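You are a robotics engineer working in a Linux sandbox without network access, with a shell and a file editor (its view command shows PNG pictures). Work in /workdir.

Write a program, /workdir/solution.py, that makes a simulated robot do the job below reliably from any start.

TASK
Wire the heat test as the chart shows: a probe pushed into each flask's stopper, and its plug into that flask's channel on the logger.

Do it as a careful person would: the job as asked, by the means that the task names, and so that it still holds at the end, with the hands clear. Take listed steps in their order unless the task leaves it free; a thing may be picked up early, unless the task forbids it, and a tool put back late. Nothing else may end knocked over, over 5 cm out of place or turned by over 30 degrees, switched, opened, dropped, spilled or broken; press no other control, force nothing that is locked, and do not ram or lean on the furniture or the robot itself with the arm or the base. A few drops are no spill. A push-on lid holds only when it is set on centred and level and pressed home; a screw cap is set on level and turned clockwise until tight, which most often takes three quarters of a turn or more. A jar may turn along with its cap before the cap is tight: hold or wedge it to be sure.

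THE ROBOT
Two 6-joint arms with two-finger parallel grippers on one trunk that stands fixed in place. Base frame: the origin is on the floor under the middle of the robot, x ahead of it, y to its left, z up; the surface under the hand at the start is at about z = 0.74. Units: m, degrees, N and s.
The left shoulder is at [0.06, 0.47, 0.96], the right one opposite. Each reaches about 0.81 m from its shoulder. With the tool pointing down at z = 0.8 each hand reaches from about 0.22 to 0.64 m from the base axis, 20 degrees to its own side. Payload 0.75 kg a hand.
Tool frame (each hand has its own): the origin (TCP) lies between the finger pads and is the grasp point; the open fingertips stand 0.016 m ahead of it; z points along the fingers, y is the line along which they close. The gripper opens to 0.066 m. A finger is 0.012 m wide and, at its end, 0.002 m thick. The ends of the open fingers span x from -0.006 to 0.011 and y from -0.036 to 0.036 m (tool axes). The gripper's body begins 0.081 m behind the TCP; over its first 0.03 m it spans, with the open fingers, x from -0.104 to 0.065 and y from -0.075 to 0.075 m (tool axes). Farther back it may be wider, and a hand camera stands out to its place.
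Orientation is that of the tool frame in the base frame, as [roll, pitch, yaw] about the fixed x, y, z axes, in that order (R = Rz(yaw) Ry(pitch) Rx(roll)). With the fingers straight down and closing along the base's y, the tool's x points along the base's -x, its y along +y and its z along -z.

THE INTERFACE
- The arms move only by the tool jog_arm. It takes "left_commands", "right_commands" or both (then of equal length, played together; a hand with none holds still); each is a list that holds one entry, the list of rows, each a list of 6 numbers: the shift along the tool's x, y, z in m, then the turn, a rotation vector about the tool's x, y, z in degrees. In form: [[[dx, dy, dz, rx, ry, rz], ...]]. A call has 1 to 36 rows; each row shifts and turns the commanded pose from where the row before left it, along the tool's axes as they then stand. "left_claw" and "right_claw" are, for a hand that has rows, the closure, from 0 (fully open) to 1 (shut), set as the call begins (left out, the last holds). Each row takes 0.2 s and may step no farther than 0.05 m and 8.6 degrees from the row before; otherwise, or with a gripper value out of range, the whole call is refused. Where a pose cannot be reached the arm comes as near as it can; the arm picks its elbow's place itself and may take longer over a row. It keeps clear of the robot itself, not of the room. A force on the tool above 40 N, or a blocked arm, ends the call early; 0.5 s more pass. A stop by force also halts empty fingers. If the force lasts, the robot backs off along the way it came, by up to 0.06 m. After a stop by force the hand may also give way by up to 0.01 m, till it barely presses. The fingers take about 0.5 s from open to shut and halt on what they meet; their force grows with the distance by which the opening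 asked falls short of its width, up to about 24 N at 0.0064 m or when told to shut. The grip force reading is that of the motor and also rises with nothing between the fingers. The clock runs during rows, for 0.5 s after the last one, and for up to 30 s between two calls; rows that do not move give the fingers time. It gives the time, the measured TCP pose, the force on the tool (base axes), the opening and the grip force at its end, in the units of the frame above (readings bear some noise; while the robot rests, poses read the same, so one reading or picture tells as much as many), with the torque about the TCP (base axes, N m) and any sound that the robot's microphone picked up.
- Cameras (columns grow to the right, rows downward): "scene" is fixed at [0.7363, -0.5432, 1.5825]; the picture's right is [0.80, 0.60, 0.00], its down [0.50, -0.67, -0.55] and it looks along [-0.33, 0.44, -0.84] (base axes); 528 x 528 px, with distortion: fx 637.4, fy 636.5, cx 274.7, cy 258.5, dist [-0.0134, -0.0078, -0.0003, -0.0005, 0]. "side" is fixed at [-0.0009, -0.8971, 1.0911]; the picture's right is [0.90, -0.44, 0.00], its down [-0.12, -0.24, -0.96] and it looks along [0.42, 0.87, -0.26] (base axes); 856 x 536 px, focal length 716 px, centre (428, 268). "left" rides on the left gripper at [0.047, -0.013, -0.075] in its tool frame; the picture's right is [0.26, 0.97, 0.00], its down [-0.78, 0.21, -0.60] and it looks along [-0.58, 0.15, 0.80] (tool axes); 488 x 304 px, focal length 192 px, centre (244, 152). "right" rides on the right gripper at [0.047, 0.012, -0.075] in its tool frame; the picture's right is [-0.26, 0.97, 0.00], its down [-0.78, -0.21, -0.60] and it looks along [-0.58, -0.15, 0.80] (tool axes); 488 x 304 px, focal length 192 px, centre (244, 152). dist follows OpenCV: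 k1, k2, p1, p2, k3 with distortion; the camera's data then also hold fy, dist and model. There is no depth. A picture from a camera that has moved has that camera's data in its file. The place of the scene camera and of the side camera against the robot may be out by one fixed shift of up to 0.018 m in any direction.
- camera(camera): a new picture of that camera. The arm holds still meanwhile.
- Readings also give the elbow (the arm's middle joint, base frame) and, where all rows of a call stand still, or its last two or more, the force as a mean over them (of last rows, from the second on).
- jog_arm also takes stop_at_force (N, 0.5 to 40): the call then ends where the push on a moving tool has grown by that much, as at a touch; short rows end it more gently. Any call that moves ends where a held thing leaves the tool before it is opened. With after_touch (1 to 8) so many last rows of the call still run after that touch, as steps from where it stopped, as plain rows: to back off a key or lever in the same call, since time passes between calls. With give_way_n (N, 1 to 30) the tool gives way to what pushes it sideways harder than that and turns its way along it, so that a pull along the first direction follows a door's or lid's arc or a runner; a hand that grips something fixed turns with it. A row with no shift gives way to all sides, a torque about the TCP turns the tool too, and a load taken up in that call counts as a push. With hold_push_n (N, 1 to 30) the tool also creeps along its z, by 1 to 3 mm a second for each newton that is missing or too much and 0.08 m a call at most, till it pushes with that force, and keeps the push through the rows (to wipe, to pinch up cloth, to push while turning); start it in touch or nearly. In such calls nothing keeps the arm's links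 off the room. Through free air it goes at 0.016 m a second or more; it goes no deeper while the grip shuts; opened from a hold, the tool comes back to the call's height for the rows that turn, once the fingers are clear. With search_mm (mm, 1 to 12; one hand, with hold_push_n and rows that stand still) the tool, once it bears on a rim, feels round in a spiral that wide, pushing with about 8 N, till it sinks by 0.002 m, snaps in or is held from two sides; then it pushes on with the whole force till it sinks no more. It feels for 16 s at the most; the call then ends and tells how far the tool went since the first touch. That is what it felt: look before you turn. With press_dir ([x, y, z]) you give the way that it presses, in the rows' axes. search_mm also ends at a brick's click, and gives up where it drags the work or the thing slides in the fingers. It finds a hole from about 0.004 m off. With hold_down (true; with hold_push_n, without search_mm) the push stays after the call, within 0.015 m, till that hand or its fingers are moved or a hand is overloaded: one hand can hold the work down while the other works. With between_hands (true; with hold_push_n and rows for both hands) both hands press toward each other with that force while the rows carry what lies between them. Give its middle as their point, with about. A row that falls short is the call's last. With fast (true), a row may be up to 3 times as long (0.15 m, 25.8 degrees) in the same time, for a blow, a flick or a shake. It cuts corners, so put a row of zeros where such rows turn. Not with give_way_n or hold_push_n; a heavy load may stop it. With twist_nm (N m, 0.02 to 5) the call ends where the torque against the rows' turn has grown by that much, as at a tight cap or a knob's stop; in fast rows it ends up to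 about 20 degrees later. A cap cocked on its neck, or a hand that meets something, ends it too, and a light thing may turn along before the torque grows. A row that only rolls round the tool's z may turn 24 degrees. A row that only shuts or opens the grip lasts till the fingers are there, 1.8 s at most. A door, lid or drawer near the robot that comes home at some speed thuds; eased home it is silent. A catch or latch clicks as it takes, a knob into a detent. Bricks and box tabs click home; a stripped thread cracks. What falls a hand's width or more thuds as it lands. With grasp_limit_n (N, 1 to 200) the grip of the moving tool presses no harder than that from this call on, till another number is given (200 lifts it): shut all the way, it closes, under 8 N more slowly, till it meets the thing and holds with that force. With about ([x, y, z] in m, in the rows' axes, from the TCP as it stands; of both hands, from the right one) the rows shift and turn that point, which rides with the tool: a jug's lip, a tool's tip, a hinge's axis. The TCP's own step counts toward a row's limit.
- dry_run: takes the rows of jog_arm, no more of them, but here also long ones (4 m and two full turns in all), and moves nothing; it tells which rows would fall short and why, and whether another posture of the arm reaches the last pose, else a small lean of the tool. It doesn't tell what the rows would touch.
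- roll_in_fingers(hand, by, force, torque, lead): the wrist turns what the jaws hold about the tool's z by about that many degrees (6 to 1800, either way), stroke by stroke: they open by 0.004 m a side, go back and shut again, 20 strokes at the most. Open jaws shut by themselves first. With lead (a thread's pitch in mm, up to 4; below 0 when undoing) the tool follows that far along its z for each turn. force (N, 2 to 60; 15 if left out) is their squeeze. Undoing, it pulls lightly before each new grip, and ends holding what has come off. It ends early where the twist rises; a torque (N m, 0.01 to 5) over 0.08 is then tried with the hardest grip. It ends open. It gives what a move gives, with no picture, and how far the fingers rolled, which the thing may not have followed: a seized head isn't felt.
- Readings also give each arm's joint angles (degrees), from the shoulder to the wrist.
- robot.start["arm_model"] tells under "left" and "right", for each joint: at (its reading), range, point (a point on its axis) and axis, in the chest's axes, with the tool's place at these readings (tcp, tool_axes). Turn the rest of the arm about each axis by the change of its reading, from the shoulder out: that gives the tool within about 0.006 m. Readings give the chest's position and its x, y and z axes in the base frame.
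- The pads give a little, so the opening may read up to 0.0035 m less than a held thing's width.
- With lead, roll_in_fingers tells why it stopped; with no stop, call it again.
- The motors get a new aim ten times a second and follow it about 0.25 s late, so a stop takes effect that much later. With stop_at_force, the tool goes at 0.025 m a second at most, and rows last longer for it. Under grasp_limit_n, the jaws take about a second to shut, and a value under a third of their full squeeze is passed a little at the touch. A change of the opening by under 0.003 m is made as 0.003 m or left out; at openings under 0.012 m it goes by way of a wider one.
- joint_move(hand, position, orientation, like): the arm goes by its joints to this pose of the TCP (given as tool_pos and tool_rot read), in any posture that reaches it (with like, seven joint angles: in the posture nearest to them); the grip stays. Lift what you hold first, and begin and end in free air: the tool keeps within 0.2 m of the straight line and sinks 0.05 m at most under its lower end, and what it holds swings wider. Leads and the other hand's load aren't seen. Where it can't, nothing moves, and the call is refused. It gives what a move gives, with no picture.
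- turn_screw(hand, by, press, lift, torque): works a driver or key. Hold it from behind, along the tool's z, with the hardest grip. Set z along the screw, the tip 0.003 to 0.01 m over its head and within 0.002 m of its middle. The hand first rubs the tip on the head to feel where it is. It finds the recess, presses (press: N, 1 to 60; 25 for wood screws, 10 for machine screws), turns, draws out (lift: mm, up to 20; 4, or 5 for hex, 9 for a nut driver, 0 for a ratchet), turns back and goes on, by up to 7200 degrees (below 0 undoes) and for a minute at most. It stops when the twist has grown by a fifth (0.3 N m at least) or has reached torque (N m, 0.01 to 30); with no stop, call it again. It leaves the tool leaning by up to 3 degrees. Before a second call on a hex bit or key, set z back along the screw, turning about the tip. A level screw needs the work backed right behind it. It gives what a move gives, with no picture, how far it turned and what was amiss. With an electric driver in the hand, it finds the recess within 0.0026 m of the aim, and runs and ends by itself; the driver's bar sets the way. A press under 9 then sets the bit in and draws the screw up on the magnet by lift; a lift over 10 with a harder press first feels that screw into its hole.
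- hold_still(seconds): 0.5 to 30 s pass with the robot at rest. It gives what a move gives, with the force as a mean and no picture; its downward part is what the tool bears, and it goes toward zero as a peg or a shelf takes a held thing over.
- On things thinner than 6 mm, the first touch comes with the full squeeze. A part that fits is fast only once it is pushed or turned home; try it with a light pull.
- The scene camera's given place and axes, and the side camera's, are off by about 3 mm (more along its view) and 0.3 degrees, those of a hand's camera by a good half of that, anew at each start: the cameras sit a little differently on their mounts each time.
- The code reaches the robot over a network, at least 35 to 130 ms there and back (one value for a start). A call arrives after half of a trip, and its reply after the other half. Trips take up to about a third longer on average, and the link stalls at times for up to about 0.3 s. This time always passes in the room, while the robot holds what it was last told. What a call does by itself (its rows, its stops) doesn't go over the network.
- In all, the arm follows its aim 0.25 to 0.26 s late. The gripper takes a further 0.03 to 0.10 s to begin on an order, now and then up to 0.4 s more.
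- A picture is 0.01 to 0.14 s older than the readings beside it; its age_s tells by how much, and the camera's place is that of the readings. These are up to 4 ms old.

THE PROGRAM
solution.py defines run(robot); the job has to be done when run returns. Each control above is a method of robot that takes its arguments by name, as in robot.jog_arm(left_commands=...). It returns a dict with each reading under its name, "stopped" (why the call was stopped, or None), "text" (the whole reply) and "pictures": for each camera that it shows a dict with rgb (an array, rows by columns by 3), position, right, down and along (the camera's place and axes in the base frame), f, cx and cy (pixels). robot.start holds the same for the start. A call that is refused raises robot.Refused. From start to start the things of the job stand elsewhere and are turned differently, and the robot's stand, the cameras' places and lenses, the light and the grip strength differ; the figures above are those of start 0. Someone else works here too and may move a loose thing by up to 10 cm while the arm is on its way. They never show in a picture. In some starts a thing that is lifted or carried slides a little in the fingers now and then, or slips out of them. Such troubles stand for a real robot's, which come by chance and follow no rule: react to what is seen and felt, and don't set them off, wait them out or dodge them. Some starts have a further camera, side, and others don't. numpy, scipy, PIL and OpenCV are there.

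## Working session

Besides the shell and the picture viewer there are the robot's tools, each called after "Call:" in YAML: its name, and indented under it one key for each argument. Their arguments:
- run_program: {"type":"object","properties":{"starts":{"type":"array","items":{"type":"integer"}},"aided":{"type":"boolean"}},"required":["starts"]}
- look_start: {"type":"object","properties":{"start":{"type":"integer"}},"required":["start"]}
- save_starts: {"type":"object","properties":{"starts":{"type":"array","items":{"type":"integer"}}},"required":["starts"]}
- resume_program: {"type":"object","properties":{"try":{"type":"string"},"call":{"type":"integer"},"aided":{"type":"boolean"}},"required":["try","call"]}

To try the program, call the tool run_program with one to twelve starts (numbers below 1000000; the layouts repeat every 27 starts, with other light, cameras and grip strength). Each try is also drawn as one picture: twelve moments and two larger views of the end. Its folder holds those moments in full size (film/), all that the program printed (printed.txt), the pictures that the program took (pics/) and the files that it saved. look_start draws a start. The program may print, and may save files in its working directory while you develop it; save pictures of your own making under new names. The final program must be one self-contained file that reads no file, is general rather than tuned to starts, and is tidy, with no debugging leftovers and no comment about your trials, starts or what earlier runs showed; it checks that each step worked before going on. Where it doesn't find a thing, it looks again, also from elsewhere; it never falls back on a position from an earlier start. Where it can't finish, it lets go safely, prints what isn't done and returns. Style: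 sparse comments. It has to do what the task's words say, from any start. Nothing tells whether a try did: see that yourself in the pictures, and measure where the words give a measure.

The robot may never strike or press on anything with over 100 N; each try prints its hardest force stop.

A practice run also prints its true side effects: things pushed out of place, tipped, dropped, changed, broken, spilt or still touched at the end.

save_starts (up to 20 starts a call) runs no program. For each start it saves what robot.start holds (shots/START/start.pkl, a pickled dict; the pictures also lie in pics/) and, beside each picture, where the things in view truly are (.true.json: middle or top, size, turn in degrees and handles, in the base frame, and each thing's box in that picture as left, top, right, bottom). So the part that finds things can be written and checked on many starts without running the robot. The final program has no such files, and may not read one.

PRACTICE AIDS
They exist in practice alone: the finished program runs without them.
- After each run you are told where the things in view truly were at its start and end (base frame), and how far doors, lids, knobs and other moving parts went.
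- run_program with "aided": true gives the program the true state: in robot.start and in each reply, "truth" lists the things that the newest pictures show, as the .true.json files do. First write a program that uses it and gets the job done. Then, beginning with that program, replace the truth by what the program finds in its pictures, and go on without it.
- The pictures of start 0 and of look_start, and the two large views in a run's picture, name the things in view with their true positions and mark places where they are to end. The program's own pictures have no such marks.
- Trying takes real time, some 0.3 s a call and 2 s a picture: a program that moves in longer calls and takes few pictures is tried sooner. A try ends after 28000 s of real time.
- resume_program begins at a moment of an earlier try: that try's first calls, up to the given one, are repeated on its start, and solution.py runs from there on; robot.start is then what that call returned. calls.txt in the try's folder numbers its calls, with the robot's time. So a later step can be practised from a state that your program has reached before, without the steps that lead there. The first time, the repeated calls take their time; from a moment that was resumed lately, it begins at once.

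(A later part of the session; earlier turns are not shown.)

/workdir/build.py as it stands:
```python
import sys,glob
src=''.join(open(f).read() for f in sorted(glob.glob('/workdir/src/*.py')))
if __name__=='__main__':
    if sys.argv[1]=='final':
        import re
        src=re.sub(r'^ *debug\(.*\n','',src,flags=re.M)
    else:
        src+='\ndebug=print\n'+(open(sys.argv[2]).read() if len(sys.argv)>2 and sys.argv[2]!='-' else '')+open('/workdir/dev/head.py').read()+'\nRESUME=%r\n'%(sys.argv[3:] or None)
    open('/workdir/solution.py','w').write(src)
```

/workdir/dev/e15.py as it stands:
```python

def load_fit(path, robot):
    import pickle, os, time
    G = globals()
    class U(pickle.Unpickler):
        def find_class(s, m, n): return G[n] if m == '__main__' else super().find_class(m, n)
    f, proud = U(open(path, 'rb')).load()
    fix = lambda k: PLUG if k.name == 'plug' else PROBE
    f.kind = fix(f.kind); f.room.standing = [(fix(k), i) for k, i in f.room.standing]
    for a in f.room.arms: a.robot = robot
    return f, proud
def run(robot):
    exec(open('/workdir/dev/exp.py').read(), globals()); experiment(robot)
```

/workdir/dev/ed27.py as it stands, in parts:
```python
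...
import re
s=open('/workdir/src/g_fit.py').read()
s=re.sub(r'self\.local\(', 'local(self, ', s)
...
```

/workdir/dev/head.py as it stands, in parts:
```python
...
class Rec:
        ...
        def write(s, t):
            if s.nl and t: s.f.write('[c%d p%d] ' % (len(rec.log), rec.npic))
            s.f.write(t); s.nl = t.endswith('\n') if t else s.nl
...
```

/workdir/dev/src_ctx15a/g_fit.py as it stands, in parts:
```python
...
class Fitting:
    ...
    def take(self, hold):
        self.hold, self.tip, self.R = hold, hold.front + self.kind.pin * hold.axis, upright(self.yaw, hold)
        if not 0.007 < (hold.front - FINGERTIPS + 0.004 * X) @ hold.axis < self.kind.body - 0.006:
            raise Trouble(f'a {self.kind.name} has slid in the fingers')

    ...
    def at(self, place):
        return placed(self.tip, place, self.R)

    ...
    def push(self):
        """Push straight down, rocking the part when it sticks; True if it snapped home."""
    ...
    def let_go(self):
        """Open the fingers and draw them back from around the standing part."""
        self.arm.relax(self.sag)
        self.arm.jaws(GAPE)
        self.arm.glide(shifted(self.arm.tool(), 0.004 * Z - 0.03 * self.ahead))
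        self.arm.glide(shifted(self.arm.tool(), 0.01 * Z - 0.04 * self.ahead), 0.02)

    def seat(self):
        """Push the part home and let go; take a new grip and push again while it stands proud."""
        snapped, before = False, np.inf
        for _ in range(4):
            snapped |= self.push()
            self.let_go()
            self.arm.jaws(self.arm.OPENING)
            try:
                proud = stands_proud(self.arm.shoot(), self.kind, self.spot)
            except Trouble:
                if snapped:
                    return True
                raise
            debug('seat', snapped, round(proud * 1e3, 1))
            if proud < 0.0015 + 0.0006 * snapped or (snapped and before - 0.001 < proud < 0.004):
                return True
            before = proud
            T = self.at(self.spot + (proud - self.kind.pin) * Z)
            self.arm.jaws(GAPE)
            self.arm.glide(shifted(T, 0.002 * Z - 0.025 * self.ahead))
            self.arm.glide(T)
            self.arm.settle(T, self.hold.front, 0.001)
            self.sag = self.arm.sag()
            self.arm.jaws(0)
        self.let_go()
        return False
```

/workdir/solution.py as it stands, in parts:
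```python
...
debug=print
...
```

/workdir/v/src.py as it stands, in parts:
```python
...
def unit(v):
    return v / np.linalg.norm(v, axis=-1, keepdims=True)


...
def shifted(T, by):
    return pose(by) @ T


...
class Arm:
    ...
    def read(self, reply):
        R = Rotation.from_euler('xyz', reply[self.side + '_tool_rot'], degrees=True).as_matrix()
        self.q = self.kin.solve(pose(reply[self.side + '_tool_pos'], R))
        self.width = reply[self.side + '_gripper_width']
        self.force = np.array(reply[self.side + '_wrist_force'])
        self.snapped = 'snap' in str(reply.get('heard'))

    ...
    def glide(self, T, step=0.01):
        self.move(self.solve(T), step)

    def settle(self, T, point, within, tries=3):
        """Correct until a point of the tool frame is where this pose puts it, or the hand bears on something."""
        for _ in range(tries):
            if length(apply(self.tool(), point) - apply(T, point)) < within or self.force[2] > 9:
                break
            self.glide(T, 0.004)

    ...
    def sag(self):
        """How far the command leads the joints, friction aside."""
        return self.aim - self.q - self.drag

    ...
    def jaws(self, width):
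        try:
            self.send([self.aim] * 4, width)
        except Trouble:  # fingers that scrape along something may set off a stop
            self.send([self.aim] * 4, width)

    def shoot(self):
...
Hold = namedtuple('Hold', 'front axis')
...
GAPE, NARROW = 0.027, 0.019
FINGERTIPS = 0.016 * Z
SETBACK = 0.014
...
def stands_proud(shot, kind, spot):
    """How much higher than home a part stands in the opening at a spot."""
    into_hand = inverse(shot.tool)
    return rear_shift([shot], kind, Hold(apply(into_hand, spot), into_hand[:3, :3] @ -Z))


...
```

View /workdir/v/a.png

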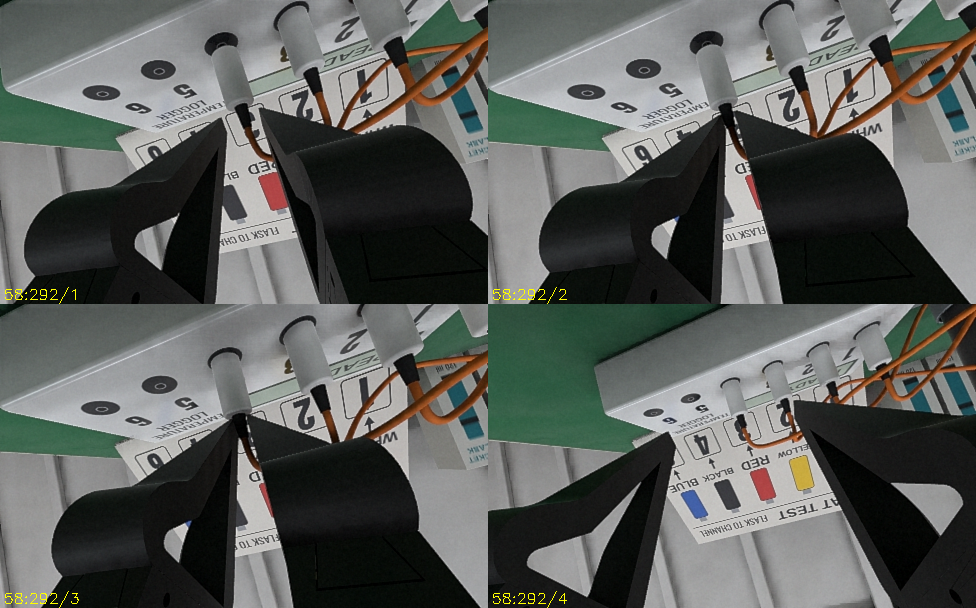

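```bash
cd /workdir; cat > dev/t73.py <<'E'
import re,glob,collections,numpy as np
num=lambda s:[float(x) for x in s.split()]
R=[]
for f in sorted(glob.glob('runs/05[4-7]_start*/out.txt')):
    L=open(f).read().split('\n'); P=[]; side=pitch=0; active=False; first=False; g0=None; pend=None
    for l in L:
        if '== grasp plug' in l: side=pitch=0; active=True; first=True; g0=re.findall(r'\[([^\]]*)\]',l)[-1]; seq=[]
        if not active: continue
        if '] pin ' in l: pin=float(l.split()[4])
        if ' marks ' in l: isplug=float(re.search(r'marks \[\[(-?[\d.]+)',l).group(1))>-33.2
        if '] hold [' in l and isplug:
            g=re.findall(r'\[([^\]]*)\]',l); a=num(g[2]); ok=l.endswith('True')
            side+=pin+(a[1] if ok else 0); pitch+=a[0] if ok else 0; seq.append(round(side,1))
        if '  push' in l:
            g=re.findall(r'\[([^\]]*)\]',l); P.append((num(g[1]),num(g[2]),l.endswith('True')))
        if ' seat ' in l and P:
            sn=[i for i,p in enumerate(P) if p[2]]; k=sn[0] if sn else len(P)-1
            R.append((side,pitch,max(p[1][2] for p in P[:k+1]) if sn else 32,f[5:-8],g0,seq)); P=[]; active=False
A=np.array([r[:3] for r in R])
print(len(A),'side mean/sd',A[:,0].mean(),A[:,0].std(),'pitch',A[:,1].mean(),A[:,1].std())
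for j,name,edges in((0,'side',[-9,-4,-3,-2,-1,0,1,2,3,4,9]),(1,'pitch',[-19,-4,-2,0,2,4,6,19])):
    for a,b in zip(edges,edges[1:]):
        m=(A[:,j]>=a)&(A[:,j]<b)
        if m.any(): print(name,a,b,m.sum(),'median',np.median(A[m,2]).round(1),'mean',A[m,2].mean().round(1),'fail',(A[m,2]==32).sum())
for r in R:
    if r[2]==32: print(np.round(r[:2],1),*r[3:])
E
python3 dev/t73.py
```

```text
238 side mean/sd -0.5558823529411765 0.9119347903164028 pitch 2.328151260504202 2.362399245599197
side -9 -4 1 median 32.0 mean 32.0 fail 1
side -3 -2 9 median 16.1 mean 19.2 fail 2
side -2 -1 58 median 14.4 mean 16.0 fail 2
side -1 0 106 median 15.0 mean 17.7 fail 11
side 0 1 57 median 16.0 mean 17.9 fail 8
side 1 2 6 median 14.4 mean 18.0 fail 1
side 2 3 1 median 20.8 mean 20.8 fail 0
pitch -19 -4 4 median 13.5 mean 13.7 fail 0
pitch -4 -2 1 median 17.7 mean 17.7 fail 0
pitch -2 0 7 median 13.9 mean 14.6 fail 0
pitch 0 2 94 median 14.6 mean 15.9 fail 4
pitch 2 4 84 median 16.0 mean 17.8 fail 9
pitch 4 6 40 median 19.0 mean 21.8 fail 12
pitch 6 19 8 median 15.9 mean 15.4 fail 0
[-2.3  3.5] 054_start240 43.  0.  0. [-2.7, -2.3]
[0.8 4.5] 054_start242 43.  0.  0. [2.1, 0.8]
[-2.4  1.4] 054_start245 43.  0.  0. [-2.8, -2.4]
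[1.  3.3] 055_start250 43.  0.  0. [2.1, 1.0]
[0.4 4.8] 055_start255 43.  0.  0. [2.4, 0.4]
[-0.4  3.6] 055_start257 43.  0.  0. [0.2, -0.4]
[-0.2  2.7] 055_start260 43.  0.  0. [0.6, -0.2]
[1.4 4. ] 055_start260 43.  0.  6. [3.6, 1.4]
[0.7 3.3] 055_start260 43.  0.  0. [1.8, 0.7]
[-0.2  4. ] 055_start260 43.  0.  0. [0.8, -0.2]
[-0.   2.4] 056_start263 43.  0.  0. [2.1, 0.6, -0.0]
[-0.5  2.2] 056_start273 43.  0.  0. [0.9, -0.5]
[-1.   3.8] 056_start277 43.  0.  0. [-0.4, -1.0]
[0.1 4.5] 056_start288 40.  0.  0. [1.5, 0.1]
[-0.2  0.1] 056_start288 43.  0.  0. [0.2, -0.2]
[-5.4  1.2] 057_start292 43.  0. -6. [-4.8, -5.4]
[0.1 4.4] 057_start294 40.  0.  0. [1.3, 0.1]
[-1.6  1.6] 057_start294 43.  0.  0. [-1.6]
[-0.8  4.3] 057_start294 43.  0.  0. [-0.3, -0.8]
[-0.6  5.2] 057_start294 43.  0. -6. [-0.3, -0.6]
[-0.1  5.9] 057_start294 43.  0.  0. [1.0, -0.1]
[-1.6  4.7] 057_start295 43.  0.  0. [-2.0, -1.6]
[0.2 4.8] 057_start298 43.  0.  0. [0.9, 0.2]
[0.7 3.7] 057_start298 43.  0.  0. [0.9, 0.7]
[-0.7  4.8] 057_start298 43.  0.  0. [0.2, -0.7]
```

```bash
cd /workdir; python3 - <<'E'
s=open('src/g_fit.py').read()
i=s.index('    def seat(self):')
s=s[:i]+'''    def close_on(self, proud, by_rim):
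        """Take the standing part anew: by its body, or round its boot so that the fingertips bear on its rear rim."""
        axis = unit(self.hold.axis * [1, 0, 1])
        self.take(Hold(self.hold.front + SETBACK * (axis - self.hold.axis), axis))
        if by_rim:
            self.tip = FINGERTIPS + 0.007 * X + (self.kind.body + self.kind.pin) * axis
        T = self.at(self.spot + (proud - self.kind.pin + 0.004 * by_rim) * Z)
        self.arm.jaws(GAPE)
        self.arm.glide(shifted(T, 0.002 * Z - 0.025 * self.ahead))
        self.arm.glide(T)
        self.arm.settle(T, self.hold.front, 0.001)
        self.sag = self.arm.sag()
        self.arm.jaws(0.008 * by_rim)

    def seat(self):
        """Push the part home and let go; take it anew and push again while it stands proud."""
        snapped, proud = False, np.inf
        for again in range(5):
            if again:
                self.close_on(proud, again % 2 == 0 and not snapped)
            snapped |= self.push()
            self.let_go()
            self.arm.jaws(self.arm.OPENING)
            try:
                before, proud = proud, stands_proud(self.arm.shoot(), self.kind, self.spot)
            except Trouble:
                if snapped:
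                    return True
                raise
            debug('seat', snapped, round(proud * 1e3, 1))
            if proud < 0.0015 + 0.0006 * snapped or (snapped and before - 0.001 < proud < 0.004):
                return True
        return False
'''
open('src/g_fit.py','w').write(s)
E
cat > dev/exp.py <<'E'
def experiment(robot):
    self, proud = load_fit('/workdir/dev/fit_57_292_988.pkl', robot)
    self.close_on(proud, BY_RIM)
    print('width', self.arm.width)
    print('seat', self.seat())
BY_RIM=False
E
python3 build.py dev dev/e15.py
```

```text
(no output)
```

Call:
resume_program:
  try: "057_start292"
  call: 988

```text
start 292: the program ran to its end; ended at 1373 s after 15 calls; force stops 0; side effects: heat lead probe is still touched; picture: runs/059_start292/film.png
truly, at the start (base frame, m): probe lead middle [0.238, -0.071, 0.743]; temperature probe middle [0.219, 0.272, 0.747], turned 3.0 degrees; logger plug middle [0.252, -0.394, 0.747], turned -177.0 degrees; probe lead middle [0.262, 0.05, 0.743]; temperature probe middle [0.267, 0.382, 0.747], turned -1.0 degrees; logger plug middle [0.255, -0.261, 0.747], turned 179.0 degrees; probe lead middle [0.384, -0.074, 0.743]; temperature probe middle [0.42, 0.267, 0.747], turned -3.0 degrees; logger plug middle [0.349, -0.395, 0.747], turned 174.0 degrees; probe lead middle [0.332, 0.063, 0.743]; temperature probe middle [0.323, 0.395, 0.747], turned 1.0 degrees; logger plug middle [0.336, -0.248, 0.747], turned -179.0 degrees; probe lead middle [0.401, 0.091, 0.743]; temperature probe middle [0.418, 0.435, 0.747], turned -3.0 degrees; logger plug middle [0.385, -0.231, 0.747], turned 177.0 degrees; test flask middle [0.495, 0.152, 0.839], turned -90.0 degrees
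truly, at the end (base frame, m): probe lead middle [0.374, -0.023, 0.766]; temperature probe middle [0.231, 0.218, 0.748], turned 59.0 degrees; logger plug middle [0.319, -0.314, 0.748], turned 165.0 degrees; probe lead middle [0.406, 0.09, 0.872]; temperature probe middle [0.335, 0.363, 1.0], turned 36.0 degrees; logger plug middle [0.457, -0.15, 0.804], turned -158.0 degrees; probe lead middle [0.489, 0.11, 0.894]; temperature probe middle [0.495, 0.35, 0.931], turned -9.0 degrees; logger plug middle [0.458, -0.112, 0.804], turned 167.0 degrees; probe lead middle [0.481, 0.077, 0.848]; temperature probe middle [0.495, 0.152, 0.931], turned -19.0 degrees; logger plug middle [0.458, -0.074, 0.804], turned -149.0 degrees; probe lead middle [0.468, 0.159, 0.834]; temperature probe middle [0.495, 0.284, 0.931], turned -18.0 degrees; logger plug middle [0.459, -0.036, 0.804], turned -156.0 degrees; temperature logger middle [0.49, -0.132, 0.765], turned -91.0 degrees
```

```bash
cd /workdir; cut -c1-150 runs/059_start292/out.txt; sed -i 's/BY_RIM=False/BY_RIM=True/' dev/exp.py
```

```text
[c4 p0] width 0.0127
[c5 p0]   push [ 0.1 -0.8 -9.4] [-2.6 -3.3 11.4] 6 [-0.3 -0.2  0.1] False
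[c6 p0]   push [ 0.1 -0.7 -9.7] [ 0.3  0.8 10.3] 8 [-0.2 -0.1 -0. ] False
[c7 p0]   push [  0.   -0.7 -10.2] [-0.1 -0.4 12.9] 11 [-0.5 -0.   0.3] False
[c8 p0]   push [ -0.3  -0.6 -14.3] [ 5.8  3.3 11.2] 9 [-0.5  0.2  0.3] True
[c9 p0]   push [  0.2  -1.1 -14.5] [-6.3 -4.7 20.2] 11 [-0.  -0.1  0.1] False
[c15 p1] seat True 0.0
[c15 p1] seat True
```

Call:
resume_program:
  try: "057_start292"
  call: 988

```text
start 292: the program ran to its end; ended at 1377 s after 19 calls; force stops 0; side effects: heat lead probe is still touched; picture: runs/060_start292/film.png
truly, at the start (base frame, m): probe lead middle [0.238, -0.071, 0.743]; temperature probe middle [0.219, 0.272, 0.747], turned 3.0 degrees; logger plug middle [0.252, -0.394, 0.747], turned -177.0 degrees; probe lead middle [0.262, 0.05, 0.743]; temperature probe middle [0.267, 0.382, 0.747], turned -1.0 degrees; logger plug middle [0.255, -0.261, 0.747], turned 179.0 degrees; probe lead middle [0.384, -0.074, 0.743]; temperature probe middle [0.42, 0.267, 0.747], turned -3.0 degrees; logger plug middle [0.349, -0.395, 0.747], turned 174.0 degrees; probe lead middle [0.332, 0.063, 0.743]; temperature probe middle [0.323, 0.395, 0.747], turned 1.0 degrees; logger plug middle [0.336, -0.248, 0.747], turned -179.0 degrees; probe lead middle [0.401, 0.091, 0.743]; temperature probe middle [0.418, 0.435, 0.747], turned -3.0 degrees; logger plug middle [0.385, -0.231, 0.747], turned 177.0 degrees; test flask middle [0.495, 0.152, 0.839], turned -90.0 degrees
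truly, at the end (base frame, m): probe lead middle [0.374, -0.023, 0.766]; temperature probe middle [0.231, 0.218, 0.748], turned 59.0 degrees; logger plug middle [0.319, -0.314, 0.748], turned 165.0 degrees; probe lead middle [0.405, 0.09, 0.871]; temperature probe middle [0.335, 0.363, 1.0], turned 39.0 degrees; logger plug middle [0.457, -0.15, 0.804], turned -161.0 degrees; probe lead middle [0.489, 0.11, 0.894]; temperature probe middle [0.495, 0.35, 0.931], turned -9.0 degrees; logger plug middle [0.458, -0.112, 0.804], turned 167.0 degrees; probe lead middle [0.481, 0.077, 0.848]; temperature probe middle [0.495, 0.152, 0.931], turned -19.0 degrees; logger plug middle [0.458, -0.074, 0.804], turned -149.0 degrees; probe lead middle [0.468, 0.159, 0.834]; temperature probe middle [0.495, 0.284, 0.931], turned -18.0 degrees; logger plug middle [0.459, -0.036, 0.804], turned -156.0 degrees; temperature logger middle [0.49, -0.132, 0.765], turned -91.0 degrees
```

```bash
cd /workdir; cut -c1-150 runs/060_start292/out.txt
```

```text
[c7 p0] width 0.0072
[c8 p0]   push [ 1.7 -0.9 -6.8] [0.1 0.9 8.5] 6 [ 0.2 -0.6  0.2] False
[c9 p0]   push [ 1.9 -0.4 -7.2] [-2.1 -2.8  8.8] 9 [ 0.1 -0.6  0.1] False
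[c10 p0]   push [ 1.9 -1.1 -7.7] [-2.8 -3.5 12.6] 11 [-0.1 -0.2 -0.1] False
[c11 p0]   push [ 1.1  0.4 -8.1] [ 1.   2.6 12.2] 14 [ 0.2 -0.2 -0.3] False
[c12 p0]   push [ -0.3   1.2 -12.3] [ 1.8  2.5 13. ] 11 [-0.1  0.3 -0.1] True
[c13 p0]   push [  1.3   0.2 -12.3] [-1.2 -1.3 20.5] 14 [ 0.3 -0.2 -0.1] False
[c19 p1] seat True -0.8
[c19 p1] seat True
```

```bash
cd /workdir; rm -rf dev/src_ctx15b; cp -r src dev/src_ctx15b; python3 build.py final; wc -l solution.py; awk 'length>120' solution.py | wc -l; grep -n "debug\|open(\|pickle\|truth" solution.py; python3 -m pyflakes solution.py 2>&1 | head; python3 - <<'E'
import ast,re,builtins
src=open('/workdir/solution.py').read(); t=ast.parse(src)
names=[n.id for n in ast.walk(t) if isinstance(n,ast.Name) and isinstance(n.ctx,ast.Load)]+[n.attr for n in ast.walk(t) if isinstance(n,ast.Attribute) and isinstance(n.ctx,ast.Load)]
for n in ast.walk(t):
    if isinstance(n,(ast.FunctionDef,ast.ClassDef)) and n.name not in names and not n.name.startswith('__'): print('unused def',n.name)
for f in ast.walk(t):
    if isinstance(f,ast.FunctionDef):
        st={n.id for n in ast.walk(f) if isinstance(n,ast.Name) and isinstance(n.ctx,ast.Store)}|{a.arg for a in f.args.args}
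        ld={n.id for n in ast.walk(f) if isinstance(n,ast.Name) and isinstance(n.ctx,ast.Load)}
        if st-ld-{'_','self'}: print('unused in',f.name,st-ld-{'_','self'})
for n in t.body:
    if isinstance(n,ast.Assign):
        for x in ast.walk(n.targets[0]):
            if isinstance(x,ast.Name) and x.id not in names: print('unused const',x.id)
    if isinstance(n,(ast.Import,ast.ImportFrom)):
        for a in n.names:
            if (a.asname or a.name) not in names: print('unused import',a.name)
for n in ast.walk(t):
    if isinstance(n,ast.Attribute) and isinstance(n.ctx,ast.Store) and n.attr not in names: print('unused attr',n.attr)
E
grep -n "#" solution.py; sed -n 1,86p solution.py
```

```text
2019 solution.py
0
python3.13: No module named pyflakes
unused def run
21:TROUBLES = Trouble, ValueError, IndexError, cv2.error  # an odd picture can also break a fit
142:    GIVE = np.array([0.2, 0.21, 0.19, 0.95, 0.39, 2.5]) * DEG  # for each N m
267:        except Trouble:  # fingers that scrape along something may set off a stop
448:# An opening is a dark spot of the first radius, with plain ground at the second.
454:SPAN = 0.53  # from a probe to its plug, with the lead just slack
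545:        if kind is PROBE:  # leads have its colour, but are thinner
688:        # The sockets repeat, so a match that is a socket away has to be plainly better.
1083:MM = 4  # samples in a millimetre of a strip
1173:    # The springy lead may swing the part round once it is let go.
1491:            if length((self.where() - place)[:2]) > 0.0045:  # the part has turned in the fingers
1510:                self.tip_seen = False  # taps that miss turn the part in the fingers
1789:# x, y, z, yaw, tilt and bank of the left hand; the right one mirrors them.
1949:        probe = self.partner[plug] = self.tug()  # anew each time, since probes that were dragged may be mixed up
"""Wires the heat test: each lead's plug into a logger channel, its probe into that channel's flask."""
from collections import Counter, defaultdict, namedtuple
from itertools import combinations

import cv2
import numpy as np
from scipy import ndimage
from scipy.optimize import least_squares, linear_sum_assignment
from scipy.spatial import KDTree
from scipy.spatial.transform import Rotation
from scipy.special import expit

X, Y, Z = np.eye(3)
DEG = np.pi / 180


class Trouble(Exception):
    """A step did not work out."""


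TROUBLES = Trouble, ValueError, IndexError, cv2.error  # an odd picture can also break a fit


def unit(v):
    return v / np.linalg.norm(v, axis=-1, keepdims=True)


def length(v):
    return np.linalg.norm(v, axis=-1)


def heading(angle):
    return np.stack([np.cos(angle), np.sin(angle), 0 * np.asarray(angle)], -1)


def turn(axis, angle):
    """Rotation matrices about one unit axis."""
    k = np.cross(np.eye(3), axis)
    angle = np.asarray(angle, float)[..., None, None]
    return np.eye(3) + np.sin(angle) * k + (1 - np.cos(angle)) * (k @ k)


def rotation(vector):
    return Rotation.from_rotvec(vector).as_matrix()


def rotation_vector(R):
    return Rotation.from_matrix(R).as_rotvec()


def pose(p, R=np.eye(3)):
    p = np.asarray(p, float)
    T = np.zeros(np.broadcast_shapes(p.shape[:-1], R.shape[:-2]) + (4, 4))
    T[..., :3, :3], T[..., :3, 3], T[..., 3, 3] = R, p, 1
    return T


def inverse(T):
    R = np.swapaxes(T[..., :3, :3], -1, -2)
    return pose(-(R @ T[..., :3, 3:])[..., 0], R)


def apply(T, points):
    return np.asarray(points) @ np.swapaxes(T[..., :3, :3], -1, -2) + (
        T[..., None, :3, 3] if T.ndim > 2 and np.ndim(points) > 1 else T[..., :3, 3])


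def shifted(T, by):
    return pose(by) @ T


def backed_off(T, height):
    """The higher tool pose from which the hand comes down without moving along its line of closing."""
    across = T[..., :3, 1]
    return shifted(T, height * unit(Z - across * across[..., 2:]))


def placed(tool_point, at, R):
    """The tool pose with orientation R that puts a point of the tool frame at a place."""
    return pose(at - R @ tool_point, R)


def aimed(yaw, tilt, bank=0.0):
    """Fingers down, then tilted forward, banked and yawed."""
    return turn(Z, yaw) @ turn(X, bank) @ turn(Y, -np.asarray(tilt)) @ np.diag([-1.0, 1, -1])
```

```bash
cd /workdir; cat src/c_shot.py | grep -v "^ *debug("; sed -n 45,304p src/d_find.py | grep -v "^ *debug("
```

```text
def camera_pose(picture):
    axes = np.c_[picture['right'], picture['down'], picture['along']]
    return pose(picture['position'], Rotation.from_matrix(axes).as_matrix())


class Shot:
    """A picture of a hand camera."""

    def __init__(self, arm, picture):
        self.arm, self.width = arm, arm.width
        self.rgb = np.asarray(picture['rgb'], np.float32)
        self.f, self.centre = picture['f'], np.array([picture['cx'] - 0.5, picture['cy'] - 0.5])
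        self.q = arm.kin.solve(camera_pose(picture) @ inverse(arm.mount))
        self.locate()

    def locate(self):
        self.tool = self.arm.tool(self.q)
        self.pose = self.tool @ self.arm.eye()
        self.origin = self.pose[:3, 3]

    def sight(self, pixels):
        """Lines of sight in the camera's frame."""
        flat = (np.asarray(pixels) - self.centre) / self.f
        return unit(np.concatenate([flat, np.ones_like(flat[..., :1])], -1))

    def project(self, points):
        p = (points - self.origin) @ self.pose[:3, :3]
        return self.centre + self.f * p[..., :2] / np.maximum(p[..., 2:], 1e-3)

    def free(self, pixels):
        """Which pixels lie in the picture and clear of the fingers."""
        eye = self.arm.eye()
        rays, (x, y, z) = self.sight(pixels) @ eye[:3, :3].T, eye[:3, 3]
        near = (0.015 - 0.36 * z - x) / np.minimum(rays[..., 0] + 0.36 * rays[..., 2], -1e-3)
        far = (-0.010 + 0.36 * z - x) / np.minimum(rays[..., 0] - 0.36 * rays[..., 2], -1e-3)
        aside = np.maximum(*(abs(y + t * rays[..., 1]) - 0.08 * (0.016 - z - t * rays[..., 2]) for t in (near, far)))
        inside = (abs(pixels - self.centre) < self.centre - 1).all(-1)
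        return inside & ((z + near * rays[..., 2] > 0.021) | (aside < self.width / 2 - 0.0003))

    def sees(self, points):
        return self.free(self.project(points))

    def sample(self, points, image=None):
        """Colours where these points appear."""
        pixels = self.project(points).astype(np.float32)
        image = self.rgb if image is None else image
        grid = pixels if pixels.ndim == 3 else pixels.reshape(-1, 1, 2)
        values = cv2.remap(image, grid, None, cv2.INTER_LINEAR, borderMode=cv2.BORDER_REPLICATE)
        return values.reshape(pixels.shape[:-1] + image.shape[2:])


def features(shot):
    grey = np.sqrt(shot.rgb.mean(2) * 255).astype(np.uint8)
    sift = cv2.SIFT_create(contrastThreshold=0.02, enable_precise_upscale=True)
    points, words = sift.detectAndCompute(grey, None)
    pixels = np.array([p.pt for p in points])
    keep = shot.free(pixels) & shot.free(pixels + [0, 6]) & np.array([p.size < 9 for p in points])
    words = words[keep]
    return shot.sight(pixels[keep]), np.sqrt(words / words.sum(1, keepdims=True))


def calibrate(arms, shots):
    """Fit joint offsets, base shifts and camera mounts so that matched lines of sight meet.

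    Returns the points where they meet.
    """
    found = [features(shot) for shot in shots]
    first, second, a, b = [], [], [], []
    for i, (sights_i, words_i) in enumerate(found):
        for j, (sights_j, words_j) in enumerate(found[:i]):
            gap = np.sqrt(np.maximum(2 - 2 * words_i @ words_j.T, 0))
            best, own = gap.argmin(1), np.arange(len(gap))
            two = np.partition(gap, 1, axis=1)
            good = (two[:, 0] < 0.8 * two[:, 1]) & (gap.argmin(0)[best] == own)
            if good.sum() >= 8:
                first += [i] * good.sum()
                second += [j] * good.sum()
                a.append(sights_i[good])
                b.append(sights_j[best[good]])
    if not a:
        raise Trouble('no features to calibrate the arms')
    first, second, a, b = np.array(first), np.array(second), np.vstack(a), np.vstack(b)
    owner = np.array([arms.index(shot.arm) for shot in shots])
    q = np.array([shot.q for shot in shots])
    spread = np.tile(np.r_[np.radians([0.8, 0.4, 0.4, 2.2, 1.6, 2.8]), [0.0007] * 3,
                           0.0012, 0.0012, 0.0022, [0.18 * DEG] * 3], len(arms))

    def lines(x):
        cameras = np.zeros((len(shots), 4, 4))
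        for k, (arm, c) in enumerate(zip(arms, (x * spread).reshape(len(arms), -1))):
            cameras[owner == k] = arm.tool(q[owner == k], c) @ arm.eye(c)
        u = np.einsum('nij,nj->ni', cameras[first, :3, :3], a)
        v = np.einsum('nij,nj->ni', cameras[second, :3, :3], b)
        return cameras[first, :3, 3], cameras[second, :3, 3] - cameras[first, :3, 3], u, v

    def misses(x):
        _, base, u, v = lines(x)
        across = np.cross(base, u), np.cross(base, v)
        return shots[0].f * (across[0] * v).sum(1) / np.hypot(*map(length, across))

    x = np.zeros(len(spread))
    for scale in np.geomspace(8, 0.5, 16):
        miss = misses(x)
        slope = np.stack([(misses(x + 1e-3 * e) - miss) / 1e-3 for e in np.eye(len(x))], 1)
        weight = 1 / (1 + (miss / scale) ** 2) ** 2 / (2 * scale) ** 2
        x -= np.linalg.solve(slope.T * weight @ slope + np.eye(len(x)), slope.T * weight @ miss + x)
    for arm, c in zip(arms, (x * spread).reshape(len(arms), -1)):
        arm.calibration = c
    for shot in shots:
        shot.locate()
    agree = abs(misses(x)) < 1
    if min((agree & (owner[first] == k) & (owner[second] == k)).sum() for k in range(len(arms))) < 150:
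        raise Trouble('too few features to calibrate the arms')
    origin, base, u, v = lines(x)
    normal = np.cross(u, v)
    depth = (np.cross(base, v) * normal).sum(1) / (normal ** 2).sum(1)
    return (origin + u * depth[:, None])[agree & (depth > 0.05) & (length(normal) > 0.15)]


def sheet(origin, down, right, size, step):
    """A grid of points on a plane."""
    rows, columns = (np.arange(0, side, step) for side in size)
    return origin + rows[:, None, None] * down + columns[:, None] * right


def level_sheet(centre, half, step):
    half = np.broadcast_to(half, 2)
    return sheet(centre - np.r_[half, 0], X, Y, 2 * half, step)


def mosaic(shots, points, count=5, room=None):
    """The look of a plane: the median of the sharpest views of each point, nan where unseen."""
    normal = unit(np.cross(points[1, 0] - points[0, 0], points[0, 1] - points[0, 0]))
    worth = np.array([shot.sees(points) * abs((points - shot.origin) @ normal) / length(points - shot.origin) ** 2
                      for shot in shots], np.float32)
    if room:
        for shot, value in zip(shots, worth):
            clear = room.in_sight(shot.origin, points[4::8, 4::8]).astype(np.float32)
            value *= cv2.resize(clear, value.shape[::-1]) > 0.9
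    best = np.argsort(-worth, 0)[:count]
    colours = np.take_along_axis(np.array([shot.sample(points) for shot in shots]), best[..., None], 0)
    seen = np.take_along_axis(worth, best, 0) > 0
    colours = np.sort(np.where(seen[..., None], colours, np.nan), 0)
    middle = np.maximum(seen.sum(0) - 1, 0)[None, ..., None] / 2
    return sum(np.take_along_axis(colours, f(middle).astype(int), 0)[0] for f in (np.floor, np.ceil)) / 2
def find_parts(shot, kind, centre, half):
    """Probes or plugs that lie at the height of centre, within half of it."""
    step = 0.002
    points = level_sheet(centre, np.asarray(half) + 0.03, step)
    steep = (shot.origin[2] - centre[2]) / length(points - shot.origin) > 0.6
    tone = kind.tone(shot.sample(points))
    cable = ndimage.maximum_filter(orange(shot.sample(points)), 29) > 0.2
    offsets = np.dstack(np.mgrid[-16:17, -16:17]) * step
    angles = np.radians(np.arange(0, 180, 10))
    scores = []
    for angle in angles:
        along, across = offsets @ heading(angle)[:2], offsets @ heading(angle + np.pi / 2)[:2]
        end = abs(along) - kind.body / 2
        ends = (abs(end - 0.008) < 0.0035) & (abs(across) < 0.008)
        flanks = (end < 0) & (abs(abs(across) - 0.0125) < 0.002)
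        body, *around = (cv2.filter2D(tone, -1, (zone / zone.sum()).astype(np.float32)) for zone in (
            (end < -0.001) & (abs(across) < 0.0065), ends & (along > 0), ends & (along < 0),
            flanks & (across > 0), flanks & (across < 0)))
        scores.append(body - np.sort(around, 0)[2:].mean(0))
    parts = []
    for i, j in peaks(np.max(scores, 0) * steep * cable * shot.sees(points), 0.12, 9)[:20]:
        part = fit_part(shot, kind, points[i, j], angles[np.argmax([score[i, j] for score in scores])])
        if part and (abs(part.centre - centre)[:2] < half).all():
            parts.append(part)
    return distinct(parts)


def silhouettes(shot, points, centre, axis, rods):
    """How much of each point of a level plane is hidden by each rod (middle, half length, radius) on an axis."""
    frame = np.array([axis, np.cross(Z, axis)])
    along, across = frame @ (points - centre).T
    sight = shot.origin - points
    lean, roll = frame @ (sight / sight[:, 2:]).T
    narrow = 1 / np.hypot(1, roll)
    blur = 0.0003 + 0.4 * length(shot.origin - centre) / shot.f
    covers = []
    for middle, half, radius in rods:
        cap = abs(lean) * narrow * np.sqrt(np.maximum(radius ** 2 - (across * narrow) ** 2, 0))
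        beyond = abs(along - lean * roll * across * narrow ** 2 - middle) - half - cap
        covers.append(expit(-beyond / blur) * expit((radius - abs(across) * narrow) / blur))
    return covers


def end_signs(shot, end, way, body, stub):
    """How plainly one end of a body shows a cable, a black boot and a long steel pin."""
    side = np.cross(Z, way)
    rgb = shot.sample(sheet(end + (BOOT + 0.002) * way - 0.006 * side, way, side, (0.0325, 0.0125), 0.001))
    cable = orange(rgb) * ramp((rgb[..., 0] - rgb[..., 2]) / max(body.max(), 150), 0.1, 0.25)
    pale = paleness(rgb)
    grey = ramp(rgb[..., 2] / (rgb[..., 0] + 1), 0.55, 0.75)
    steel = ramp(pale - pale[:, [2, 10]].max(1, keepdims=True), 0.05, 0.3) * grey
    return ((cable[:9] * ramp(abs(np.arange(-6, 7)), 8, 3)).max(1).mean(), ramp(stub.max() / body.max(), 0.5, 0.3),
            steel[:, 5:8].max(1).mean())


def fit_part(shot, kind, centre, angle):
    """Fit a part's outline to a candidate; None if it has not the shape, the colour and the cable."""
    half = kind.body / 2
    rods = (0, half, RADIUS), (-half - 0.006, 0.006, 0.003), (half + 0.006, 0.006, 0.003)

    def shapes(x):
        body, *stubs = silhouettes(shot, points[seen], centre + [x[0], x[1], 0], heading(angle + x[2]), rods)
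        stubs = [stub * (1 - body) for stub in stubs]
        return np.column_stack([body, *stubs, 1 - body - sum(stubs)])

    def misses(x):
        cover = shapes(x)
        return tone - cover @ np.linalg.solve(cover.T @ cover + 1e-6 * np.eye(4), cover.T @ tone)

    for _ in range(2):
        axis, side = heading(angle), heading(angle + np.pi / 2)
        points = sheet(centre - (half + 0.012) * axis - 0.013 * side, axis, side, (2 * half + 0.0245, 0.0265), 0.001)
        seen = shot.sees(points)
        if seen.sum() < 600:
            return None
        rgb = shot.sample(points)
        tone = kind.tone(rgb)
        if kind is PROBE:  # leads have its colour, but are thinner
            tone = ndimage.grey_opening(tone, 9, mode='constant', cval=-9)
        rgb, tone = rgb[seen], tone[seen]
        x = least_squares(misses, np.zeros(3), x_scale=[0.001, 0.001, 0.05], method='lm', max_nfev=30).x
        fit, (body, *stubs, ground) = 1 - misses(x).var() / tone.var(), np.linalg.lstsq(shapes(x), rgb, None)[0].clip(1)
        if fit < 0.45 or length(x[:2]) > 0.01:
            return None
        centre, angle = centre + [x[0], x[1], 0], angle + x[2]
    axis, side = heading(angle), heading(angle + np.pi / 2)
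    if not shot.sees(centre + np.outer([-1, 0, 1], axis) * (half + 0.003)).all():
        return None
    cable, boot, pin = np.transpose([end_signs(shot, centre + half * way, way, body, stub)
                                     for way, stub in zip((-axis, axis), stubs)])
    rear = cable * (1 - pin) * (0.3 + 0.7 * boot)
    marked = np.maximum(boot, pin[::-1])[rear.argmax()]
    core = kind.tone(shot.sample(sheet(centre - 0.012 * axis - 0.005 * side, axis, side, (0.0245, 0.0105), 0.001)))
    weakest, usual = np.percentile(core, [8, 70]) - kind.tone(ground)
    coloured = orange(body) > 0.7 if kind is PROBE else body.min() > 0.72 * body.max()
    if coloured and usual > 0.2 and weakest / usual > 0.85 - 0.3 * marked and fit > 0.55 and rear.max() > 0.15:
        score = fit ** 2 * min(np.ptp(rear), 0.4) * (0.6 + 0.4 * marked) / length(centre - shot.origin)
        return Part(centre, axis * (1 - 2 * rear.argmax()), score)


def distinct(parts):
    """Each part once, from its best view."""
    kept = []
    for part in sorted(parts, key=lambda part: -part.score):
        if all(rod_distance(part.centre, p.centre - 0.02 * p.axis, p.centre + 0.02 * p.axis, 0.011) > 0 for p in kept):
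            kept.append(part)
    return kept


def find_clutter(shots, table):
    """Points of the table top that are covered by something wider than a lead."""
    points = level_sheet(np.array([0.38, 0, table]), (0.2, 0.62), 0.005)
    covered = ~green(np.nan_to_num(mosaic(shots, points)))
    return points[ndimage.binary_opening(covered, np.ones((6, 6)))]


def find_leads(shots, table):
    """Points of the table top on which a picture shows a lead."""
    points = level_sheet(np.array([0.38, 0, table + 0.002]), (0.2, 0.62), 0.003)
    return points[np.any([looks_down_on(shot, points) & (orange(shot.sample(points)) > 0.8) for shot in shots], 0)]


def spot_score(rgb, step, inner, outer, spare=0):
    """How much darker a disc is than the darkest part of a ring around it, some spare twelfths aside."""
    grey = ndimage.gaussian_filter(np.nan_to_num(rgb.mean(-1)), 0.4 * inner / step)
    ring = np.sort([np.roll(grey, np.round(heading(a)[:2] * outer / step).astype(int), (0, 1))
                    for a in np.arange(12) * np.pi / 6], 0)[spare]
    return (ring - grey) / (ring + 30)


def find_spot(shot, near, size, reach, spare=0):
    """The middle of a socket or stopper hole close to a point and at its height; None if unseen."""
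    step = size[1] / 20
    points = level_sheet(near, reach + 1.5 * size[1], step)
    seen = shot.sees(points)
    rgb = np.where(seen[..., None], shot.sample(points), 255 if spare else 0)
    score = spot_score(rgb, step, *size, spare) * (length(points - near) < reach) * seen
    if score.max() < 0.12:
        return None
    spot = points.reshape(-1, 3)[score.argmax()]
    grey = rgb.mean(-1)
    for _ in range(3):
        away = length(points - spot)
        ring, disc = seen & (abs(away - size[1]) < step), away < size[0]
        if not ring.any() or seen[disc].mean() < 0.9:
            return None
        bright, dark = np.median(grey[ring]), np.percentile(grey[disc], 30)
        if bright < dark + 5:
            return None
        weight = ramp(grey, 0.75 * bright + 0.25 * dark, 0.4 * bright + 0.6 * dark) * (away < size[0] + 0.002)
        if size is SOCKET:
            weight[away < 0.6 * size[0]] = 1
        spot = np.tensordot(weight, points, 2) / weight.sum()
    return spot


def looks_down_on(shot, points):
    return (length(points - shot.origin) < 0.45) & (unit(shot.origin - points)[..., 2] > 0.45) & shot.sees(points)


def triangulate(shots, near, size, reach):
    """A spot's place from all pictures that show it."""
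    for radius in (reach, reach / 2):
        seen = [(shot.origin, find_spot(shot, near, size, radius)) for shot in shots if looks_down_on(shot, near)]
        seen = np.array([pair for pair in seen if pair[1] is not None])
        if len(seen) < 2:
            return near
        origins, rays = seen[:, 0], unit(seen[:, 1] - seen[:, 0])
        across = np.eye(3) - rays[:, :, None] * rays[:, None]
        sharp = weight = (0.2 / length(near - origins)) ** 2
        for _ in range(8):
            A = across * weight[:, None, None]
            point = np.linalg.solve(A.sum(0) + 1e-3 * np.eye(3), (A @ origins[..., None]).sum(0)[:, 0] + 1e-3 * near)
            weight = sharp / (1 + (length((across @ (point - origins)[..., None])[..., 0]) / 0.001) ** 2)
        near = point
    return near


def find_sockets(shots, centre, half):
    """The logger's row of sockets, from left to right; None if it is not there."""
    step = 0.002
    points = level_sheet(centre, half, step)
    score = spot_score(mosaic(shots, points), step, *SOCKET)
    score = ndimage.maximum_filter(np.clip(score, 0, 1), 2).astype(np.float32)
    along = (np.arange(SOCKETS) - (SOCKETS - 1) / 2) * SOCKET_PITCH
    best, sockets = 0.25, None
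    for angle in np.radians(np.arange(-135, -45, 1.5)):
        row = np.outer(along, heading(angle))
        each = np.array([np.roll(score, -np.round(p[:2] / step).astype(int), (0, 1)) for p in row])
        total = (each.mean(0) + each.min(0)) / 2
        if total.max() > best:
            best, sockets = total.max(), points.reshape(-1, 3)[total.argmax()] + row
    return None if sockets is None else np.array([triangulate(shots, p, SOCKET, 0.014) for p in sockets])


def top_marks(shots, frame, half):
    """Print and edges on the plane of the logger's top, and where that plane is seen."""
    points = apply(frame, level_sheet(LOGGER_MIDDLE, half, 0.002).reshape(-1, 3)).reshape(-1, round(half / 0.001), 3)
    grey = np.log(mosaic(shots, points, 3).max(-1) + 40)
    seen = np.isfinite(grey) & (np.min([length(points - shot.origin) for shot in shots], 0) < 0.45)
    grey = np.where(seen, grey, 0)
    fine, coarse = (ndimage.gaussian_filter(grey, s) / (ndimage.gaussian_filter(1.0 * seen, s) + 1e-6)
                    for s in (0.8, 3))
    return (np.tanh((fine - coarse) / 0.1) * seen).astype(np.float32), seen.astype(np.float32)


def match_logger(shots, frame, marks, half, swing):
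    """How well these pictures show the logger's marks near a frame, and the motion that takes it there."""
    image, seen = top_marks(shots, frame, half)
    offsets = level_sheet(np.zeros(3), len(marks) * 0.001, 0.002)
    side = len(image) - len(marks) + 1
    shifts = sheet(-0.002 * (side // 2) * (X + Y), X, Y, [0.002 * side - 0.001] * 2, 0.002)
    best, motion = -1.0, None
    for angle in np.radians(np.arange(-swing, swing + 1, 2)):
        back = offsets @ turn(Z, angle)
        mask = (abs(back) < LOGGER_HALF + 0.004).all(-1).astype(np.float32)
        turned = mask * ndimage.map_coordinates(marks, np.moveaxis(back - offsets[0, 0], -1, 0)[:2] / 0.002, order=1)
        both, own, other = (cv2.matchTemplate(a, b, cv2.TM_CCORR)
                            for a, b in ((image, turned), (seen, turned ** 2), (image ** 2, mask)))
        floor = 0.1 * (turned ** 2).sum()
        # The sockets repeat, so a match that is a socket away has to be plainly better.
        score = both / np.sqrt((own + floor) * (other + floor)) - 0.05 * (length(shifts) > SOCKET_PITCH / 2)
        if score.max() > best:
            shift = shifts.reshape(-1, 3)[score.argmax()]
            best, motion = score.max(), pose(LOGGER_MIDDLE + shift, turn(Z, angle)) @ pose(-LOGGER_MIDDLE)
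    return best, frame @ motion @ inverse(frame)


def longest_row(spots, pitch):
    """The most spots that stand in a straight line, one pitch apart."""
    rows = [[]]
    for a, b in combinations(spots, 2):
        gaps, row = KDTree(spots).query(a + np.outer(np.arange(round(length(b - a) / pitch) + 1), pitch * unit(b - a)))
        rows += [spots[row]] * bool(gaps.max() < 0.009)
    return max(rows, key=len)


def find_flasks(shots, centre, half):
    """The holes in the plain grey stoppers, as several pictures agree on them."""
    step = 0.001
    points = level_sheet(centre, half, step)
    away = length(np.dstack(np.mgrid[-13:14, -13:14]))
    top = ((away > 5) & (away < 13)).astype(np.float32)
    total, views = 0, 0.5
    for shot in shots:
        weight = looks_down_on(shot, points) * np.minimum(0.25 / length(points - shot.origin), 1) ** 2
        if weight.any():
            rgb = shot.sample(points)
            grey = rgb.mean(-1)
            mean, square, colour = (cv2.filter2D(v, -1, top / top.sum())
                                    for v in (grey, grey ** 2, np.ptp(rgb, axis=-1)))
            rough = np.sqrt(np.maximum(square - mean ** 2, 0)) / (mean + 1)
            score = np.clip(spot_score(rgb, step, *HOLE) - 1.5 * rough, 0, 0.2) * (colour < 0.25 * mean)
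            total, views = total + weight * ndimage.maximum_filter(score, 5), views + weight
    score = ndimage.gaussian_filter(total / views + np.zeros(points.shape[:2]), 1.5)
    spots = np.array([points[i, j] for i, j in peaks(score, 0.06, 41)[:12]])
    return [triangulate(shots, spot, HOLE, 0.008) for spot in longest_row(spots, FLASK_PITCH)]
```

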